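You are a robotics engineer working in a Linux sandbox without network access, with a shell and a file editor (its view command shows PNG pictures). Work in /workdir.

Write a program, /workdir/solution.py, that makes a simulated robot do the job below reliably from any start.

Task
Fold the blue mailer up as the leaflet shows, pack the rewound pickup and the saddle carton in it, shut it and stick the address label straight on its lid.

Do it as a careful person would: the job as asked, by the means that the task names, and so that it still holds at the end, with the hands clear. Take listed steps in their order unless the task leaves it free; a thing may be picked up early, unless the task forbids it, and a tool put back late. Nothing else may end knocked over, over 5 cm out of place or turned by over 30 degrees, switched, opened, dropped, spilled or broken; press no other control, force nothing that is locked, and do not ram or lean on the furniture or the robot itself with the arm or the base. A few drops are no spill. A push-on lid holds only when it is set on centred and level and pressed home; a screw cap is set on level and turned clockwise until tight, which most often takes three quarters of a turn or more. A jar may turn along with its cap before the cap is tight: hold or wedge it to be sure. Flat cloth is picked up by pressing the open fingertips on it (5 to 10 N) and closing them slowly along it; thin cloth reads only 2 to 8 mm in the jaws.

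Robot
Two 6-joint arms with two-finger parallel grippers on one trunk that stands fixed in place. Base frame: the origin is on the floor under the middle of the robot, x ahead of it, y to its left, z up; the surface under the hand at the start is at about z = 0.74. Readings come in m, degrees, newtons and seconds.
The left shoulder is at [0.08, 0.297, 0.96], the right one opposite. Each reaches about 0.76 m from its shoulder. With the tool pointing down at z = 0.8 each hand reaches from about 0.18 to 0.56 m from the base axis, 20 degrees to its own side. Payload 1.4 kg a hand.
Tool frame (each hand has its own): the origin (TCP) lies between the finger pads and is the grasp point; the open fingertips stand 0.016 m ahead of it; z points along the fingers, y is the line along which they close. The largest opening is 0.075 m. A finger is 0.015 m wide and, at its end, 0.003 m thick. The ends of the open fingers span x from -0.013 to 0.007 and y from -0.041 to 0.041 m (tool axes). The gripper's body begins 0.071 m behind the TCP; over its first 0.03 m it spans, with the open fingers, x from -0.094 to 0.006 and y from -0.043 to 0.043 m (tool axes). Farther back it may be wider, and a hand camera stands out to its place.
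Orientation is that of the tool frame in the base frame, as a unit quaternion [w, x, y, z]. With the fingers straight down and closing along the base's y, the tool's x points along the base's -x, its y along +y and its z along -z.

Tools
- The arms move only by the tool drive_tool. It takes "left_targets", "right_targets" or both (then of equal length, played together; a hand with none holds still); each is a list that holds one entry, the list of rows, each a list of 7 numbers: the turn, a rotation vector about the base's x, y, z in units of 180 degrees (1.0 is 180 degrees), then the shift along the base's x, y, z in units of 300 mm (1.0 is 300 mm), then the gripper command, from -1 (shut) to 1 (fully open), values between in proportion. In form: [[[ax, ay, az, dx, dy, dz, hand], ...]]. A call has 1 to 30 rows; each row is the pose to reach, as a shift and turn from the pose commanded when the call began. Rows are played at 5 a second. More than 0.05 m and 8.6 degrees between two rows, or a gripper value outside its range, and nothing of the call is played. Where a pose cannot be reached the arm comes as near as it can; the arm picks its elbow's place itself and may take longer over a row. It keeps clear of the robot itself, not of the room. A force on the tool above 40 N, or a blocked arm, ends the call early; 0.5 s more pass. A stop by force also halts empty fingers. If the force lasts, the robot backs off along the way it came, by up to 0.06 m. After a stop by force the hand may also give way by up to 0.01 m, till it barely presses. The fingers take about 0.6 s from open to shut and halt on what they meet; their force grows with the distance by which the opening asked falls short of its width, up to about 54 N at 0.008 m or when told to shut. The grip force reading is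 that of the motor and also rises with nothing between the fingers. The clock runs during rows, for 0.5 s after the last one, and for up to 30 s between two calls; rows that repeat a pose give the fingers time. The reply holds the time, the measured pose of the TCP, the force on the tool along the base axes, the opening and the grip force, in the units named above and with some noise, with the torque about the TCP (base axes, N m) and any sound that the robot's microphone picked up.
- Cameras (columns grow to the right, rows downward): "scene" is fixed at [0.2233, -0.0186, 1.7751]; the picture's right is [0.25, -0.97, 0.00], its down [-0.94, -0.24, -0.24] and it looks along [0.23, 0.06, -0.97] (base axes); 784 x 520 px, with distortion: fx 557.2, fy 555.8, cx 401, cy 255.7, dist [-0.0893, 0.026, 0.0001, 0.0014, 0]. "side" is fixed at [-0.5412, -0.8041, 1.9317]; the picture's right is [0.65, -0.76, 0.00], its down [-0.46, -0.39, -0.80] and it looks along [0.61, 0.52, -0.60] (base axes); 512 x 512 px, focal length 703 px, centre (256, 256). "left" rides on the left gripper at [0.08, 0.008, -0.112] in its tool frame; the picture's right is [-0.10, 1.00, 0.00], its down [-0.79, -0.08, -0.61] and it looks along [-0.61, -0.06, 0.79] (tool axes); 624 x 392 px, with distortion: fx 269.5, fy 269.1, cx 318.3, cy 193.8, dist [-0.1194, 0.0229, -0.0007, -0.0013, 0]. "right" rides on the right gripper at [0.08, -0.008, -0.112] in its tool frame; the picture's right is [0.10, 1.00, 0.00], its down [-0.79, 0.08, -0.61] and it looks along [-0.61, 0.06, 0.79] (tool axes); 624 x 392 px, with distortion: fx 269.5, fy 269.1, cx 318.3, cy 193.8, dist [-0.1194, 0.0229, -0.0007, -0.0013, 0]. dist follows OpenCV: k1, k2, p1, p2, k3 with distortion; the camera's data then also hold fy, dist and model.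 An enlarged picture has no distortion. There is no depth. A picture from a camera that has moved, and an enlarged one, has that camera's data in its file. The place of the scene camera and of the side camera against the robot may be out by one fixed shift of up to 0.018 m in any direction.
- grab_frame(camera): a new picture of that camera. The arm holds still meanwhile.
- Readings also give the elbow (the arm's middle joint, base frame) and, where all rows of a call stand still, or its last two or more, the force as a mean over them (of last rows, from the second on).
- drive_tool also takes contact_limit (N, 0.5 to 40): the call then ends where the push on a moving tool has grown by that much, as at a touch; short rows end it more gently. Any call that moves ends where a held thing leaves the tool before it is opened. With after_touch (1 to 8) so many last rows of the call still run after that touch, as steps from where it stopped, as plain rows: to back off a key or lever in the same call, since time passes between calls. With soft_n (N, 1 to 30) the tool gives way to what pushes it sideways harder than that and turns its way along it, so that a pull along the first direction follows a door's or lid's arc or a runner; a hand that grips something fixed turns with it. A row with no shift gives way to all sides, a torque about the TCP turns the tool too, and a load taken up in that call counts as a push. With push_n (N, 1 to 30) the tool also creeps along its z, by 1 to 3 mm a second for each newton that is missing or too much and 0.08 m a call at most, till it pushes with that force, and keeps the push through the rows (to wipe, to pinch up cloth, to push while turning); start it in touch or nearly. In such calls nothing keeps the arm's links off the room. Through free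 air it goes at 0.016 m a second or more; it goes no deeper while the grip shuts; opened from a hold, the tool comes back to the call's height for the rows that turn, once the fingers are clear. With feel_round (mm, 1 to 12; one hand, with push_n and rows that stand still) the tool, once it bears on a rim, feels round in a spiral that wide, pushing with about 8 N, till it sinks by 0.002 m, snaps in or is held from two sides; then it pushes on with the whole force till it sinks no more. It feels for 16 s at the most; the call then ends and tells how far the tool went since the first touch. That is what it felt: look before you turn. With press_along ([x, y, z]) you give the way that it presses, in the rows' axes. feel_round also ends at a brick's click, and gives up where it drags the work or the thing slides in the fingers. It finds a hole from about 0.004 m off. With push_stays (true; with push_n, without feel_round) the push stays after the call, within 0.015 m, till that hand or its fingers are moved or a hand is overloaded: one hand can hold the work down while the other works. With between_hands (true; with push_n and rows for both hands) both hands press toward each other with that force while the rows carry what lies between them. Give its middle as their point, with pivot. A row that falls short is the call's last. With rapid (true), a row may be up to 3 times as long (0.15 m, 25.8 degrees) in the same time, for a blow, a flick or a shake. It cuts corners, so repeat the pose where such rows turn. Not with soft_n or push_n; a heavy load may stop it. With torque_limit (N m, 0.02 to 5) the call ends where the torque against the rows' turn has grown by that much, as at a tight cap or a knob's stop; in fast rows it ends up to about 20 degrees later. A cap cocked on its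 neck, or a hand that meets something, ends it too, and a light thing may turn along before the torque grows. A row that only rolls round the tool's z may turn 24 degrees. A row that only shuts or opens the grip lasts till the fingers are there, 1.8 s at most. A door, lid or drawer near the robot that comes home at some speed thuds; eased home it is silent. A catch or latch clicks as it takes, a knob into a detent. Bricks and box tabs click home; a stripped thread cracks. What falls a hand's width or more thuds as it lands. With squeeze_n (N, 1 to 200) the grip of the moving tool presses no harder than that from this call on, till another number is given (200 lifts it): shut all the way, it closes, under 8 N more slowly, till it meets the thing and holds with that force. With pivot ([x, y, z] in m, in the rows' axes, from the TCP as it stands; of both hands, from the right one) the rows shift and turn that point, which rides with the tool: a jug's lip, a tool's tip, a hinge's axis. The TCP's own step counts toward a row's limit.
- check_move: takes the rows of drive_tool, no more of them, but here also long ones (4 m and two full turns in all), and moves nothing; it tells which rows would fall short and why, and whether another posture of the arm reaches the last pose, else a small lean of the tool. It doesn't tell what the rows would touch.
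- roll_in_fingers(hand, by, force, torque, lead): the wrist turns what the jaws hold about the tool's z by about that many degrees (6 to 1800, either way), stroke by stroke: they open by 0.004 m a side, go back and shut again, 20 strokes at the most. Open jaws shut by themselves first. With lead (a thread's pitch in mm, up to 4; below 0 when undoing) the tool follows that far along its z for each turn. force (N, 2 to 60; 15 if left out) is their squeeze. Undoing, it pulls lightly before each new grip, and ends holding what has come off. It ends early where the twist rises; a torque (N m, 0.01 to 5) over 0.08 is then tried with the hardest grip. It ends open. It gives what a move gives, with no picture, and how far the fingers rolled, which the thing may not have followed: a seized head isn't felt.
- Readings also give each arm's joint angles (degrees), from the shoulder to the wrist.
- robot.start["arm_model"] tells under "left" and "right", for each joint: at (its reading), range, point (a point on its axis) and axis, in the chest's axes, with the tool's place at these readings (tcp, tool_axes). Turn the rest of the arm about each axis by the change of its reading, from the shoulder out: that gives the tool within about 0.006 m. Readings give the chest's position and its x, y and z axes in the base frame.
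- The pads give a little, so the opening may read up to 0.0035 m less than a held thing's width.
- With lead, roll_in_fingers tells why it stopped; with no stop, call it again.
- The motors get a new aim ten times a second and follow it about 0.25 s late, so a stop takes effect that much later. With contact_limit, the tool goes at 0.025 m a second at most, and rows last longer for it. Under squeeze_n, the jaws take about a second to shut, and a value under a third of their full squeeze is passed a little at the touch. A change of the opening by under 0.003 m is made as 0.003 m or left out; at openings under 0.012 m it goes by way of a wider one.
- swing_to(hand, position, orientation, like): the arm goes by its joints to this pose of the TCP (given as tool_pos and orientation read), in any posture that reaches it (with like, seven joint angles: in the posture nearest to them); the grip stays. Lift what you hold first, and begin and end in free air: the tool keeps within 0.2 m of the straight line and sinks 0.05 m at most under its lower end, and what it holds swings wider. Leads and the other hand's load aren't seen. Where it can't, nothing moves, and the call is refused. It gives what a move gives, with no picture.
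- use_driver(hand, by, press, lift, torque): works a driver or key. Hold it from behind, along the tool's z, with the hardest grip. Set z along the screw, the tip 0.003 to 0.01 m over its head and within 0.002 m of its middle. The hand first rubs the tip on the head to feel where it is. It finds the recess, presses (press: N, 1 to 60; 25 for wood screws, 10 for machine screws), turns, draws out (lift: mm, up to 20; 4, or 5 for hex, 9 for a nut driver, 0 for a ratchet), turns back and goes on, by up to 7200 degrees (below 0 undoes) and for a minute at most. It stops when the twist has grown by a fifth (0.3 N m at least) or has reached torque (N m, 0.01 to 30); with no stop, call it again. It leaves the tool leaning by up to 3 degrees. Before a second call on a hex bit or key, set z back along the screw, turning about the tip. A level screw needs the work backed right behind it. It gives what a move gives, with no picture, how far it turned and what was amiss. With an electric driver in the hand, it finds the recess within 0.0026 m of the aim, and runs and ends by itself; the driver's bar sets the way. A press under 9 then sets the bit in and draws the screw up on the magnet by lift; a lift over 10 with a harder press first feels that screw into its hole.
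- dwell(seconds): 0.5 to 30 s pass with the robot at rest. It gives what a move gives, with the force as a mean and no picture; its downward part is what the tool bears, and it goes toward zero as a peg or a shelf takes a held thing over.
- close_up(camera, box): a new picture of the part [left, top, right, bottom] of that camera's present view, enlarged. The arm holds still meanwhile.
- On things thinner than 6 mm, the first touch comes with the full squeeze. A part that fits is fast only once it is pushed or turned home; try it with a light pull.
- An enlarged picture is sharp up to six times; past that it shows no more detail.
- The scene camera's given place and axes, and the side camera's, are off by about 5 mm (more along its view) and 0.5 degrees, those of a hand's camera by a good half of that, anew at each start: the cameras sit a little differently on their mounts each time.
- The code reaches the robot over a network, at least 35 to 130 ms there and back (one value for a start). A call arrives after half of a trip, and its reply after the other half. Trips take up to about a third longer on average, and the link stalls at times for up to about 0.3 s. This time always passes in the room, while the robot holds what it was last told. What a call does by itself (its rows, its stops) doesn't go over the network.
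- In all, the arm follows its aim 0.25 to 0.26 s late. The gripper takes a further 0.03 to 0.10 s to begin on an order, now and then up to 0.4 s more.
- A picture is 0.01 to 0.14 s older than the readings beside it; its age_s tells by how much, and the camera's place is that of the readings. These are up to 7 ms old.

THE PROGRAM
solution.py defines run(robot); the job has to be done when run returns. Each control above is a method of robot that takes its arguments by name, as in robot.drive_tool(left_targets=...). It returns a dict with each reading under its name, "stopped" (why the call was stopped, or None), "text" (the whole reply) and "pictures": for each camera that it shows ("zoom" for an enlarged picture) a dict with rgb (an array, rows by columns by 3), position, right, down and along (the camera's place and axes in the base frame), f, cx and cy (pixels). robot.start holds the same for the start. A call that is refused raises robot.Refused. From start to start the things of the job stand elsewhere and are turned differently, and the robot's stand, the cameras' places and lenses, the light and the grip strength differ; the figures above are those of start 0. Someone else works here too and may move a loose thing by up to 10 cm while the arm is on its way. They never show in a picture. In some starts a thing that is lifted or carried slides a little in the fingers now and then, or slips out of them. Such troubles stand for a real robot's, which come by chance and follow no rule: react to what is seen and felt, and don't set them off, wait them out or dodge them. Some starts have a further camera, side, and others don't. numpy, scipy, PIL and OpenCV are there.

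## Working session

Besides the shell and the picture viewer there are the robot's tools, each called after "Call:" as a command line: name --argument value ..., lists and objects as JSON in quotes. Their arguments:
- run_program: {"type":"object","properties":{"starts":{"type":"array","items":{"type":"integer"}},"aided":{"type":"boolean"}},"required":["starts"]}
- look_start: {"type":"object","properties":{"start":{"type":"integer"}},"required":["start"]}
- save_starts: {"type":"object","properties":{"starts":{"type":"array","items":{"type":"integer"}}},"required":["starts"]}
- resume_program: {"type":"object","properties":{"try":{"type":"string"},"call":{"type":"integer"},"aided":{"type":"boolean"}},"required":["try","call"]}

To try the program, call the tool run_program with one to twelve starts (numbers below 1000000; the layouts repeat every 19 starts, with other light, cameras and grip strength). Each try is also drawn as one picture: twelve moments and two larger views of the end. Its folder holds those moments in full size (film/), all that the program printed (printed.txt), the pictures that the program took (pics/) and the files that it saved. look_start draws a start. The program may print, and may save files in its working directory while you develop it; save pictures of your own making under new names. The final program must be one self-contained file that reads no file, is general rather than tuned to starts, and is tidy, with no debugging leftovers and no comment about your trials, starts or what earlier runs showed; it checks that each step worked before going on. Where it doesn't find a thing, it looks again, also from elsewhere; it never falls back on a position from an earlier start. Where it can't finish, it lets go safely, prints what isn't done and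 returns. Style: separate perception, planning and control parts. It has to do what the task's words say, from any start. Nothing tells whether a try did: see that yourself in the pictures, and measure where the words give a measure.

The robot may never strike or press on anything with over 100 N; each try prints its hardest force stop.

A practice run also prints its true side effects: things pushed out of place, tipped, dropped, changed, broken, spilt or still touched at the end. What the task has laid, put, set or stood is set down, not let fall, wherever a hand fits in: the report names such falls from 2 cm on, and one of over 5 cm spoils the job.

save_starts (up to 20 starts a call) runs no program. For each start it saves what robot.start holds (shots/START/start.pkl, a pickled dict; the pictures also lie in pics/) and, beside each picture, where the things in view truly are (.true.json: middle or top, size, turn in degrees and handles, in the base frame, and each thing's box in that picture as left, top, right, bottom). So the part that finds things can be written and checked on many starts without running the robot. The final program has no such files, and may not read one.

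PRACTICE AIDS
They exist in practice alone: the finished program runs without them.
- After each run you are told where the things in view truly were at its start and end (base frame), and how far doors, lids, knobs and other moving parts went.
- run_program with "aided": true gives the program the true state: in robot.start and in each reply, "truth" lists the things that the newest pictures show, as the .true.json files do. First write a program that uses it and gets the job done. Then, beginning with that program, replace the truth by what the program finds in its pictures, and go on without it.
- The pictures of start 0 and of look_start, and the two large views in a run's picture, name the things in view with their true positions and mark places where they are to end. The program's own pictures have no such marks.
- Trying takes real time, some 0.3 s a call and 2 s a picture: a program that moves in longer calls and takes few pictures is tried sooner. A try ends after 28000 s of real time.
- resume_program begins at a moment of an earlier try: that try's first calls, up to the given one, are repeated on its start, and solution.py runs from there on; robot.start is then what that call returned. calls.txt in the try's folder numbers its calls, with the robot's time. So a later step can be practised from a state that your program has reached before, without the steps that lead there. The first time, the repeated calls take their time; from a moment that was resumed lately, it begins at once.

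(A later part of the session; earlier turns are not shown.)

```bash
cd /workdir; wc -l src/*.py dev/*.py | tail -80; cat src/10_geometry.py src/20_things.py
```

```text
   138 src/30_arm.py
   296 src/40_perception.py
   135 src/45_tracking.py
   189 src/50_planning.py
   452 src/55_strokes.py
   181 src/57_places.py
   125 src/60_control.py
   295 src/70_job.py
    23 dev/a1.py
    17 dev/a2.py
    14 dev/a3.py
    27 dev/a4.py
    52 dev/a5.py
    18 dev/a6.py
    21 dev/a7.py
    14 dev/a8.py
    50 dev/a9.py
    14 dev/b1.py
    15 dev/b2.py
    18 dev/b3.py
    25 dev/b4.py
     8 dev/b5.py
    17 dev/b6.py
    12 dev/c1.py
     5 dev/c2.py
     8 dev/c3.py
   162 dev/cal.py
    18 dev/d1.py
    21 dev/dry.py
    18 dev/e1.py
    28 dev/e10.py
    25 dev/e11.py
    22 dev/e12.py
    22 dev/e13.py
    12 dev/e14.py
    14 dev/e15.py
    13 dev/e16.py
    12 dev/e17.py
     9 dev/e18.py
     6 dev/e19.py
    24 dev/e2.py
     7 dev/e20.py
    12 dev/e21.py
    10 dev/e22.py
     6 dev/e23.py
     6 dev/e24.py
    11 dev/e24d.py
     7 dev/e25.py
    10 dev/e26.py
    14 dev/e27.py
     8 dev/e28.py
    17 dev/e29.py
    26 dev/e3.py
    18 dev/e30.py
    18 dev/e31.py
     5 dev/e32.py
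     5 dev/e33.py
     9 dev/e34.py
    23 dev/e4.py
     3 dev/e5.py
    27 dev/e6.py
    27 dev/e7.py
    26 dev/e8.py
    20 dev/e9.py
    21 dev/fake.py
    23 dev/geom0.py
    57 dev/harness.py
   107 dev/job.py
    91 dev/lib0.py
    43 dev/lib1.py
    47 dev/lib2.py
    27 dev/lib3.py
    13 dev/mont.py
     4 dev/sv.py
    10 dev/t1.py
    16 dev/v1.py
    21 dev/v2.py
    13 dev/v3.py
    14 dev/v4.py
  3654 total
"""Fold a roll-end mailer, pack two things in it, shut it and label it.

Lengths are in millimetres, joint angles in radians and all other angles in degrees.
The mailer's own frame has X to the right, Y from the front wall to the lid and Z up.
"""
import copy
import functools
import itertools
import re

import cv2
import numpy as np
from scipy.optimize import least_squares
from scipy.sparse.csgraph import dijkstra
from scipy.spatial.transform import Rotation

X, Y, Z = np.eye(3)
HANDS = ("left", "right")
OTHER = {"left": "right", "right": "left"}
SIDE = {"left": -1, "right": 1}


class Trouble(Exception):
    """A step cannot be done."""


class Setback(Trouble):
    """A step did not work, but may when it is planned afresh."""


# ======================================================================================
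# Geometry
# ======================================================================================

def sin(degrees):
    return np.sin(np.radians(degrees))


def cos(degrees):
    return np.cos(np.radians(degrees))


def unit(v):
    v = np.asarray(v, float)
    return v / np.linalg.norm(v, axis=-1, keepdims=True)


def turn(axis, degrees):
    return cv2.Rodrigues(unit(axis) * np.radians(degrees))[0]


def pose(position=(0, 0, 0), axes=np.eye(3)):
    position, axes = np.asarray(position, float), np.asarray(axes, float)
    frame = np.zeros(np.broadcast_shapes(position.shape[:-1], axes.shape[:-2]) + (4, 4))
    frame[..., :3, :3], frame[..., :3, 3], frame[..., 3, 3] = axes, position, 1
    return frame


def small_motion(x):
    """The pose for a shift x[:3] and a rotation vector x[3:6] in degrees."""
    return pose(x[:3], cv2.Rodrigues(np.radians(np.array(x[3:6], float)))[0])


def flat_pose(x, y, yaw, z):
    return pose((x, y, z), turn(Z, yaw))


def yaw_of(frame):
    return np.degrees(np.arctan2(frame[1, 0], frame[0, 0]))


def wrap(angle, period=360):
    return (angle + period / 2) % period - period / 2


def apply(frame, points):
    return np.asarray(points, float) @ frame[:3, :3].T + frame[:3, 3]


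def inverse(frame):
    return np.linalg.inv(frame)


def turn_between(a, b):
    """The rotation vector, in degrees, that takes the axes of pose a to those of pose b."""
    return np.degrees(Rotation.from_matrix(b[..., :3, :3] @ np.swapaxes(a[..., :3, :3], -1, -2)).as_rotvec())


def blend(a, b, share):
    axes = cv2.Rodrigues(np.radians(turn_between(a, b)) * share)[0] @ a[:3, :3]
    return pose(a[:3, 3] * (1 - share) + b[:3, 3] * share, axes)


def arc(centre, radius, first, last, count):
    return [(centre[0] + radius * cos(a), centre[1] + radius * sin(a)) for a in np.linspace(first, last, count)]


def rectangle(x0, x1, y0, y1):
    return [(x0, y0), (x1, y0), (x1, y1), (x0, y1)]


# ======================================================================================
# Models of the things
# ======================================================================================

TABLE = 740.0
CARD = 2.6
HALF_WIDTH, HALF_DEPTH, WALL = 83.3, 51.5, 58.0
FULL_FOLD = 141.0
SIZES = {"pickup": (92, 19, 16), "carton": (72, 44, 17), "feeder": (120, 118, 75), "label": (60, 80, 0)}
ITEMS = ("carton", "pickup")
LABEL_ON_FEEDER = (0, -42.7, 75)
LEAFLET_SLOPE = 58.0


class Panel:
    """A flat piece of the blank: its outline there, and the crease that joins it to its parent."""

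    def __init__(self, parent, hinge, outward, outline):
        self.parent = parent
        self.hinge = np.array([*hinge, CARD / 2])
        self.outward = np.array([*outward, 0.0])
        self.axis = np.cross(self.outward, Z)
        self.outline = np.array(outline, float)
        if cv2.contourArea(self.outline.astype(np.float32), oriented=True) < 0:
            self.outline = self.outline[::-1]
        hull = cv2.convexHull(self.outline.astype(np.float32))[:, 0].astype(float)
        along = unit(np.roll(hull, -1, 0) - hull)
        self.normals = np.c_[along[:, 1], -along[:, 0]]
        self.limits = (self.normals * hull).sum(1)
        on_crease = np.abs((self.outline - hinge) @ outward) < 1
        self.stiffness = 0.021 * np.ptp(self.outline[on_crease] @ self.axis[:2]) if parent else 0.0


def cut_panels():
    def mirrored(half):
        return half + [(-x, y) for x, y in half[::-1] if x > 0.01]

    panels = {
        "base": Panel(None, (0, HALF_DEPTH), (0, -1), rectangle(-HALF_WIDTH, HALF_WIDTH, -HALF_DEPTH, HALF_DEPTH)),
        "front": Panel("base", (0, -HALF_DEPTH), (0, -1),
                       mirrored(arc((0, -109.6), 11, 90, 0, 5) + [(80, -109.6), (80, -HALF_DEPTH)])),
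        "back": Panel("base", (0, HALF_DEPTH), (0, 1), rectangle(-80, 80, HALF_DEPTH, 109.4)),
        "lid": Panel("back", (0, 109.4), (0, 1), rectangle(-72.5, 72.5, 109.4, 209.4)),
        "tuck": Panel("lid", (0, 209.4), (0, 1), mirrored([(67.3, 209.4)] + arc((46.3, 240.3), 21, 0, 90, 5))),
    }
    ear = [(80, 55), (123.5, 55), (127.5, 59), (127.5, 92), (102, 106), (80, 107.3)]
    wing = [(72.5, 112.5), (79, 113.5), (86, 116.5), (94.5, 122.3), (103, 130.5), (113, 143.5), (121, 155),
            (121, 185.5), (72.5, 202.5)]
    for name, s in SIDE.items():
        def add(part, parent, hinge_x, outline):
            panels[f"{name} {part}"] = Panel(parent, (s * hinge_x, 0), (s, 0), [(s * x, y) for x, y in outline])
        add("front ear", "front", 80, [(x, -y) for x, y in ear])
        add("back ear", "back", 80, ear)
        add("outer", "base", HALF_WIDTH, rectangle(HALF_WIDTH, 141.3, -52.9, 52.9))
        add("top", f"{name} outer", 141.3, rectangle(141.3, 148.1, -48.7, 48.7))
        add("inner", f"{name} top", 148.1, [(148.1, -48.4), (204.3, -45.8), (204.3, 45.8), (148.1, 48.4)])
        add("wing", "lid", 72, wing)
    return panels


PANELS = cut_panels()
CREASES = [name for name in PANELS if name != "base"]
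EARS = {wall: [f"{side} {wall} ear" for side in SIDE] for wall in ("front", "back")}


class Mailer:
    """The mailer's place on the table and the angle of each crease; the base's angle tips it back over its rear edge."""

    def __init__(self, frame, angles=None):
        self.frame = frame
        self.angles = dict.fromkeys(PANELS, 0.0) | (angles or {})
        self.frames = None

    def folded(self, angles):
        return Mailer(self.frame, self.angles | angles)

    def moved(self, frame):
        return Mailer(frame, self.angles)

    def panel_frames(self):
        """For each panel, the pose that takes its points from the flat blank to the room."""
        if self.frames is None:
            self.frames = {}
            for name, panel in PANELS.items():
                axes = turn(panel.axis, self.angles[name])
                self.frames[name] = self.frames.get(panel.parent, self.frame) @ pose(panel.hinge - axes @ panel.hinge, axes)
        return self.frames

    def point(self, x, y, z=0.0):
        return apply(self.frame, (x, y, z))

    def top(self):
        frames = self.panel_frames()
        return max((panel.outline @ frames[name][2, :2]).max() + frames[name][2, 3] for name, panel in PANELS.items()) + CARD

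    def rise(self, name):
        """How high above the table the underside of a panel's free edge is."""
        panel = PANELS[name]
        edge = panel.outline[np.argmax(panel.outline @ panel.outward[:2])]
        return apply(self.panel_frames()[name], (*edge, 0))[2] - self.frame[2, 3]

    def direction(self, x, y, z=0.0):
        return self.frame[:3, :3] @ (x, y, z)

    def torque(self, name, angle):
        """What it takes, in N mm, to bend a crease from where it rests to this angle."""
        return PANELS[name].stiffness * np.clip(angle - self.angles[name] + 3, 0, angle / 2 + 6)

    def sprung_back(self, angles, held=False):
        """The mailer after creases were bent to these angles and let go: they keep about half."""
        share = 0.58 if held else 0.52
        return self.folded({name: max(self.angles[name], share * angle - 3) for name, angle in angles.items()})

    def distances(self, points, names=PANELS, within=np.inf):
        """How far each point is from the nearest of these panels; exact up to the given distance."""
        frames = self.panel_frames()
        nearest = np.full(len(points), np.inf, points.dtype)
        for name in names:
            panel, frame = PANELS[name], frames[name].astype(points.dtype)
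            above = np.abs(points @ frame[:3, 2] - frame[:3, 3] @ frame[:3, 2] - CARD / 2) - CARD / 2
            near = np.flatnonzero(above < within)
            flat = frame[:3, :2].T @ (points[near] - frame[:3, 3]).T
            beside = (panel.normals.astype(points.dtype) @ flat - panel.limits.astype(points.dtype)[:, None]).max(0)
            nearest[near] = np.minimum(nearest[near], np.hypot(np.maximum(beside, 0), np.maximum(above[near], 0)))
        return nearest


class Block:
    """A box-shaped thing or obstacle; the frame's origin is its middle."""

    def __init__(self, frame, size):
        self.frame, self.size = frame, np.array(size, float)
        self.top = frame[2, 3] + np.abs(frame[2, :3]) @ self.size / 2

    def distances(self, points):
        frame = self.frame.astype(points.dtype)
        beyond = np.abs(frame[:3, :3].T @ (points - frame[:3, 3]).T) - self.size.astype(points.dtype)[:, None] / 2
        return np.sqrt((np.maximum(beyond, 0) ** 2).sum(0)) + np.minimum(beyond.max(0), 0)


def obstacle(name, frame):
    """The block that a thing fills, from its pose on the table."""
    if name == "leaflet":
        return Block(frame @ pose(axes=turn(X, LEAFLET_SLOPE)) @ pose((0, 151, -60)), (440, 302, 120))
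    if name == "feeder":
        return Block(frame @ pose((0, -12, 37.5)), (120, 142, 75))
    return Block(frame @ pose((0, 0, SIZES[name][2] / 2)), SIZES[name])


def spheres_in(name, frame):
    """Spheres (x, y, z, radius) that roughly fill a thing that is to be packed."""
    length, width, height = SIZES[name]
    middles = itertools.product(np.linspace(8 - length / 2, length / 2 - 8, 7), np.linspace(8 - width / 2, width / 2 - 8, 3), [height / 2])
    return np.c_[apply(frame, list(middles)), np.full(21, 12.0)]
```

```bash
cd /workdir; cat src/30_arm.py src/50_planning.py
```

```text
# ======================================================================================
# Model of the arms
# ======================================================================================

FINGER_TIP = 16.0
FULL_OPENING = 75.0
SHOULDER_OUT, UPPER_ARM, FOREARM, WRIST, HAND_LENGTH, HAND_OFFSET = 20.0, 264.0, 252.24, 74.0, 166.3, 44.0
FOREARM_BEND = np.radians(13.76)
REAL_JOINTS = [0, 1, 3, 4, 5, 6]
JOINT_STIFFNESS = np.array([78e3, 78e3, 78e3, 11e3, 11e3, 11e3])
DOWN = np.diag([-1.0, 1.0, -1.0])
TIP_IN_TOOL = pose((0, 0, FINGER_TIP))
PLATFORM = Block(pose((0, 0, 868)), (330, 900, 50))


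def spin(axis, angles):
    """Rotation matrices about the x, y or z axis (0, 1 or 2) for an array of angles in radians."""
    i, j = (axis + 1) % 3, (axis + 2) % 3
    matrix = np.zeros(np.shape(angles) + (3, 3))
    matrix[..., axis, axis] = 1
    matrix[..., i, i] = matrix[..., j, j] = np.cos(angles)
    matrix[..., j, i], matrix[..., i, j] = np.sin(angles), -np.sin(angles)
    return matrix


def finger_balls():
    """Spheres (x, y, z, radius) that fill both shut fingers, in the frame between the fingertips."""
    balls = []
    for back, thick, heel in ((1.5, 3, -5.5), (6, 3.6, -9), (12, 4.2, -14), (19, 5, -20), (27, 6.5, -27),
                              (36, 11, -33), (47, 15, -42), (60, 20, -56), (74, 22, -82)):
        for x in np.linspace(heel, 7 - thick / 2, max(2, int((7 - heel) / max(thick, 7)) + 1)):
            balls += [(x, s * (0.045 * back + thick / 2), -back, thick / 2) for s in (-1, 1)]
    return balls


FINGER_BALLS = finger_balls()
NO_LOAD = np.tile((-44.0, 0, -135), (4, 1))
HAND_BALLS = np.array(FINGER_BALLS
                      + [(x, y, -104, 15) for x in np.linspace(-81, -7, 4) for y in np.linspace(-30, 30, 4)]
                      + [(-44, 0, -z, 32) for z in (135, 160, 181)] + [(-84, 0, -130, 14)]
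                      + [(x, 0, -139, 8) for x in (0, 20, 40, 60)] + [(87, 0, -138, 22)] + [(*at, 13) for at in NO_LOAD])
SPREAD = np.sign(HAND_BALLS[:, 1]) * (np.arange(len(HAND_BALLS)) < len(FINGER_BALLS)) / 2
LINKS = ((40, 5), (38, 7), (34, 3), (39, 2), (30, 2))
BALL_RADII = np.concatenate([HAND_BALLS[:, 3]] + [np.full(count, radius) for radius, count in LINKS]).astype(np.float32)
BALL_BACK = np.r_[-HAND_BALLS[:, 2], np.full(len(BALL_RADII) - len(HAND_BALLS), 200)].astype(np.float32)


class Arm:
    """Kinematics of one arm. Poses are those of the point between the fingertips."""

    def __init__(self, name, model, chest):
        self.name = name
        self.mirror = -SIDE[name]
        points = 1000 * (np.array(model["point"]) + chest)
        self.root = np.array([points[0, 0], points[0, 1], points[1, 2]])
        self.limits = np.radians(np.array(model["range"])[REAL_JOINTS])
        self.zero_error = np.zeros(6)
        self.load = NO_LOAD

    def skeleton(self, q):
        """Shoulder, elbow, wrist and hand joints, the wrist's axes and the fingertips' pose."""
        heading = spin(2, -self.mirror * q[..., 0])
        upper = q[..., 1]
        fore = upper + q[..., 2] - FOREARM_BEND
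        pitch = upper + q[..., 2] + q[..., 3]
        shoulder = self.root + SHOULDER_OUT * heading[..., 0]
        elbow = shoulder + UPPER_ARM * (heading @ spin(1, upper))[..., 2]
        wrist = elbow + FOREARM * (heading @ spin(1, fore))[..., 2]
        wrist_axes = heading @ spin(1, pitch - np.pi)
        hand = wrist - WRIST * wrist_axes[..., 2]
        axes = wrist_axes @ spin(0, self.mirror * (q[..., 4] - np.pi / 2)) @ spin(2, self.mirror * q[..., 5]) @ DOWN
        tip = pose(hand + axes @ (HAND_OFFSET, 0, HAND_LENGTH + FINGER_TIP), axes)
        return shoulder, elbow, wrist, hand, wrist_axes, tip

    def forward(self, q):
        return self.skeleton(q)[-1]

    def solve(self, tip):
        """Joint angles for poses of the fingertips, and how many degrees they stay within the limits."""
        axes = tip[..., :3, :3]
        hand = tip[..., :3, 3] - axes @ (HAND_OFFSET, 0, HAND_LENGTH + FINGER_TIP) - self.root
        heading = np.arctan2(hand[..., 1], hand[..., 0])
        local = spin(2, -heading) @ axes @ DOWN
        tilt = np.arctan2(local[..., 0, 2], local[..., 2, 2])
        yaw = np.arcsin(np.clip(-local[..., 1, 2], -1, 1))
        roll = np.arctan2(local[..., 1, 0], local[..., 1, 1])
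        out = np.hypot(hand[..., 0], hand[..., 1]) - SHOULDER_OUT + WRIST * np.sin(tilt)
        up = hand[..., 2] + WRIST * np.cos(tilt)
        stretch = (out ** 2 + up ** 2 - UPPER_ARM ** 2 - FOREARM ** 2) / (2 * UPPER_ARM * FOREARM)
        bend = np.arccos(np.clip(stretch, -1, 1))
        upper = np.arctan2(out, up) - np.arctan2(FOREARM * np.sin(bend), UPPER_ARM + FOREARM * np.cos(bend))
        elbow = bend + FOREARM_BEND
        q = np.stack([-self.mirror * heading, upper, elbow, tilt + np.pi - upper - elbow,
                      self.mirror * yaw + np.pi / 2, self.mirror * roll], -1)
        slack = np.degrees(np.minimum(q - self.limits[:, 0], self.limits[:, 1] - q).min(-1))
        slack = np.minimum(slack, np.degrees(np.minimum(bend, np.pi / 2 - np.abs(yaw))) - 12)
        return q, np.where(stretch < 1, slack, -90)

    def sag(self, q):
        """How far each joint gives under the arm's weight beyond what its motor reads."""
        shoulder, elbow, wrist, hand, axes, tip = self.skeleton(q)
        gripper = tip[..., :3, 3] + tip[..., :3, :3] @ (-42, 0, -116)
        loads = [((shoulder + elbow) / 2, 1.4), ((elbow + wrist) / 2, 1.0), ((wrist + hand) / 2, 0.45),
                 (hand, 0.4), (gripper, 0.7)]

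        def moment(joint, axis, carried):
            return sum((np.cross(at - joint, -0.00981 * mass * Z) * axis).sum(-1) for at, mass in carried)

        give = np.zeros(q.shape)
        give[..., 1] = 0.07 * moment(shoulder, axes[..., 1], loads)
        give[..., 3] = 0.6 * moment(wrist, axes[..., 1], loads[2:])
        give[..., 4] = 0.35 * moment(hand, self.mirror * axes[..., 0], loads[4:])
        return np.radians(give)

    def true_joints(self, motor):
        return motor + self.zero_error + self.sag(motor)

    def motor_joints(self, q):
        return q - self.zero_error - self.sag(q)

    def lead(self, q, force):
        """How far the motors must aim beyond these angles for the fingertips to press with a force."""
        moves = self.forward(q + 1e-4 * np.eye(6))[:, :3, 3] - self.forward(q)[:3, 3]
        return moves @ force / 1e-4 / JOINT_STIFFNESS

    def balls(self, q, opening):
        """Centres of the spheres (BALL_RADII) that fill the fingers, the hand, its load and the arm."""
        shoulder, elbow, wrist, hand, axes, tip = self.skeleton(q)
        local = np.r_[HAND_BALLS[:-len(NO_LOAD), :3], self.load] + np.multiply.outer(opening, SPREAD)[..., None] * Y
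        centres = [tip[..., None, :3, 3] + local @ np.swapaxes(tip[..., :3, :3], -1, -2)]
        ahead = axes[..., 0]
        hump = elbow + 58 * np.cross(unit(wrist - elbow), axes[..., 1])
        ends = ((shoulder, elbow), (hump, wrist), (wrist, hand), (hand + 40 * ahead, hand + 68 * ahead),
                (wrist + 30 * ahead, wrist + 60 * ahead))
        for (a, b), (_, count) in zip(ends, LINKS):
            share = np.linspace(0, 1, count)[:, None]
            centres.append(a[..., None, :] * (1 - share) + b[..., None, :] * share)
        return np.concatenate(centres, -2).astype(np.float32)
# ======================================================================================
# Planning: clearances, the hand's attitude along a stroke, routes through free air
# ======================================================================================

CLEAR = np.minimum(2 + 0.08 * BALL_BACK, 11)
CLEAR_IN_TOUCH = np.where(BALL_BACK < 10, -99, np.minimum(0.07 * BALL_BACK - 2, 6))
CLEAR_OF_ROBOT = 14.0
AMPLE = 25.0


class Stop:
    """A station of a stroke: the poses that may serve, and what the hand does and meets there."""

    def __init__(self, poses, mailer, opening=0.0, force=(0, 0, 0), touch=(), ignore=(), cost=0.0, speed=50.0):
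        self.poses = np.reshape(poses, (-1, 4, 4))
        self.cost = cost + np.zeros(len(self.poses))
        self.mailer, self.touch, self.ignore = mailer, touch, ignore
        self.opening, self.force, self.speed = opening, np.array(force, float), speed
        self.pose, self.apart = self.poses[0], False

    def at(self, frame):
        """The same stop with the mailer lying elsewhere; one that is apart from the mailer stays where it is."""
        shift, moved = np.eye(4) if self.apart else frame @ inverse(self.mailer.frame), copy.copy(self)
        moved.poses, moved.pose, moved.force = shift @ self.poses, shift @ self.pose, shift[:3, :3] @ self.force
        moved.mailer = self.mailer.moved(frame)
        return moved


class Room:
    """What the arms have to keep clear of, besides the mailer and each other."""

    def __init__(self, blocks=(), near_edge=0.0, left_edge=np.inf):
        self.blocks, self.near_edge, self.left_edge = dict(blocks), near_edge, left_edge

    def without(self, names):
        return Room({name: block for name, block in self.blocks.items() if name not in names}, self.near_edge, self.left_edge)

    def slack(self, balls, mailer, touch=(), ignore=(), others=None):
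        """For each posture, how much more room its spheres have than they need (AMPLE at most)."""
        points = balls.reshape(-1, 3)
        radii, clear, in_touch = (np.tile(a, len(balls)) for a in (BALL_RADII, CLEAR, CLEAR_IN_TOUCH))
        lowest = points[:, 2] - radii - clear
        slack = np.minimum(points[:, 2] - radii - mailer.frame[2, 3] - (in_touch if "table" in touch else clear), AMPLE)

        def limit(top, distances, needed):
            low = np.flatnonzero(lowest < top + AMPLE)
            slack[low] = np.minimum(slack[low], distances(points[low], radii[low]) - radii[low] - needed[low])

        limit(PLATFORM.top, lambda at, _: PLATFORM.distances(at), np.maximum(clear, CLEAR_OF_ROBOT))
        for name, block in self.blocks.items():
            if name not in ignore:
                limit(block.top, lambda at, _: block.distances(at), in_touch if name in touch else clear)
        for touched, needed in ((True, in_touch), (False, clear)):
            names = [name for name in PANELS if (name in touch) == touched and name not in ignore]
            limit(mailer.top(), lambda at, r: mailer.distances(at, names, r + AMPLE + 11), needed)
        slack = slack.reshape(len(balls), -1).min(1)
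        if others is not None:
            free = np.flatnonzero(slack > -4)
            slack[free] = np.minimum(slack[free], gaps(balls[free], others) - CLEAR_OF_ROBOT)
        return slack


def gaps(balls, others):
    """The least distance between each posture's spheres and those of the other arm's postures."""
    coarse = (BALL_BACK > 30) | (np.arange(len(BALL_BACK)) % 6 == 0)
    mine, radii = balls[:, coarse] - others[0, 0], BALL_RADII[coarse]
    least = np.full(len(balls), np.inf)
    for other in others[:, coarse] - others[0, 0]:
        low, high = (other - radii[:, None]).min(0), (other + radii[:, None]).max(0)
        near = (np.maximum(low - mine, mine - high).max(-1) < radii + CLEAR_OF_ROBOT + AMPLE)
        points = mine[near]
        squares = (points ** 2).sum(1) + (other ** 2).sum(1)[:, None] - 2 * other @ points.T
        distances = np.full(near.shape, np.inf, np.float32)
        distances[near] = (np.sqrt(np.maximum(squares, 0)) - radii[:, None]).min(0, initial=np.inf)
        least = np.minimum(least, (distances - radii).min(1))
    return least


def rate(arm, room, stop, chosen, others):
    """The cost of some of a stop's poses: its own, and more near joint limits and obstacles."""
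    q, joint_slack = arm.solve(stop.poses[chosen])
    cost = stop.cost[chosen] + np.where(joint_slack < 4, np.inf, np.maximum(16 - joint_slack, 0) ** 2 / 60)
    open_ = np.flatnonzero(np.isfinite(cost))
    if len(open_):
        slack = room.slack(arm.balls(q[open_], stop.opening), stop.mailer, stop.touch, stop.ignore, others)
        cost[open_] += np.where(slack < -3, np.inf, np.maximum(10 - slack, 0) ** 2 / 60 + np.maximum(-slack, 0) * 2)
    return cost


def plan_stroke(arm, room, stops, others=None):
    """Choose a pose at each stop so that the hand keeps clear and turns little; gives the cost."""
    trail, total, before = [], None, None
    for stop in stops:
        axes = stop.poses[:, :3, :3].reshape(-1, 9).astype(np.float32)
        if before is None:
            best, came = np.zeros(len(axes)), np.zeros(len(axes), int)
        else:
            squares = np.maximum(3 - axes @ before.T, 0) * 3283
            through = np.where((squares < 33 ** 2) | (squares.size == 1), squares / 500 + np.sqrt(squares) / 40, np.inf) + total
            best, came = through.min(1), through.argmin(1)
        chosen = np.flatnonzero(np.isfinite(best + stop.cost))
        cost = best[chosen] + rate(arm, room, stop, chosen, others)
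        keep = np.argsort(cost)[:min(np.isfinite(cost).sum(), 700)]
        if not len(keep):
            return np.inf
        chosen, total = chosen[keep], cost[keep].astype(np.float32)
        trail.append((chosen, came[chosen]))
        before = axes[chosen]
    place = 0
    for stop, (chosen, came) in zip(stops[::-1], trail[::-1]):
        stop.pose, place = stop.poses[chosen[place]], came[place]
    return float(total[0]) / len(stops)


def plan_route(arm, room, mailer, start, goal, others):
    """A way through free air between two (pose, opening) pairs, as stops; slow where it is narrow."""
    def state(tip, opening):
        return np.r_[arm.solve(tip)[0], opening]

    def slack(states):
        return room.slack(arm.balls(states[:, :6], states[:, 6]), mailer, others=others)

    def places(states):
        return arm.forward(states[:, :6])[:, :3, 3]

    def leg(a, b):
        states = a + (b - a) * np.linspace(0, 1, int(np.linalg.norm((b - a) * weights) / 7) + 2)[:, None]
        from_ends = np.linalg.norm(places(states)[:, None] - places(ends), axis=-1)
        needed = np.minimum((np.minimum(end_slack, 6) - 1.5 + 0.15 * from_ends).min(1), 6)
        room_left = slack(states)
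        return states, room_left, None if (room_left >= needed).all() else states[np.argmin(room_left - needed)]

    def waypoints(count):
        tips = []
        for tip, _ in (start, goal):
            ways = (-tip[:3, 2], Z, unit(Z - tip[:3, 2]), unit(Z + arm.mirror * Y), unit(Z - X), unit(0.2 * Z + arm.mirror * Y))
            tips += [pose(away * way) @ tip for away in (20, 50, 100, 170) for way in ways]
            for away in np.geomspace(12, 220, count):
                tips.append(pose(away * unit(random.normal(0, 1, 3) + 0.6 * Z)) @ tip @ small_motion([0, 0, 0, *random.normal(0, away / 14, 3)]))
        spots = random.uniform((250, 60, 880), (480, 400, 1060), (60, 3)) * (1, arm.mirror, 1)
        openings = [start[1]] * (len(tips) // 2) + [goal[1]] * (len(tips) // 2 + len(spots))
        q, joint_slack = arm.solve(np.array(tips + [natural_pose(arm, spot, *random.normal(0, (20, 20, 50))) for spot in spots]))
        states = np.c_[q, openings]
        return np.concatenate([ends, states[(joint_slack > 6) & (slack(states) > 2)]])

    def search(nodes, power):
        """Try the shortest way through some nodes; drop its blocked legs, shun others that pass near them, and try again."""
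        squares, legs = (((nodes[:, None] - nodes) * weights) ** 2).sum(-1) + 1e-6, {}
        lengths = squares ** (power / 2) + 25
        for _ in range(150 * power):
            before, way = dijkstra(lengths, indices=1, return_predecessors=True)[1], [0]
            if before[0] < 0:
                break
            while way[-1] != 1:
                way.append(before[way[-1]])
            pairs = list(zip(way, way[1:]))
            legs |= {pair: leg(*nodes[list(pair)]) for pair in pairs if pair not in legs}
            blocked = [pair for pair in pairs if legs[pair][2] is not None]
            if not blocked:
                return nodes[way], [legs[pair][:2] for pair in pairs]
            for pair in blocked:
                off = (((nodes - legs[pair][2]) * weights) ** 2).sum(1)
                toward = off[:, None] - off + squares
                share = np.clip(toward / squares / 2, 0, 1)
                lengths *= 1 + 0.6 * (off[:, None] + share * (share * squares - toward) < 30 ** 2)
                lengths[pair] = lengths[pair[::-1]] = 0
        return None

    weights = np.array([380, 380, 330, 240, 190, 110, 0.6])
    ends = np.array([state(*start), state(*goal)])
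    end_slack, random = slack(ends), np.random.default_rng(0)
    found = search(waypoints(0), 1) or search(waypoints(80), 2) or search(waypoints(250), 2)
    if not found:
        raise Trouble(f"no free way for the {arm.name} arm")
    stops = []
    for states, room_left in search(np.concatenate([ends, found[0][1:-1]]), 1)[1]:
        speeds = np.clip(50 + 9 * np.array([room_left[max(i - 5, 0):i + 6].min() for i in range(len(states))]), 45, 260)
        stops += [Stop(tip, mailer, opening, speed=speed) for tip, opening, speed in zip(arm.forward(states[:, :6]), states[:, 6], speeds)][1:]
    for stop in stops[-2:]:
        stop.speed = min(stop.speed, 60)
    return stops


def natural_pose(arm, position, pitch=0.0, sideways=0.0, roll=0.0):
    """Fingers down in the arm's own plane, then pitched outward, swung sideways and rolled."""
    heading = np.degrees(np.arctan2(*(np.asarray(position)[:2] - arm.root[:2])[::-1]))
    return pose(position, turn(Z, heading) @ turn(Y, -pitch) @ turn(X, sideways) @ turn(Z, roll) @ DOWN)
```

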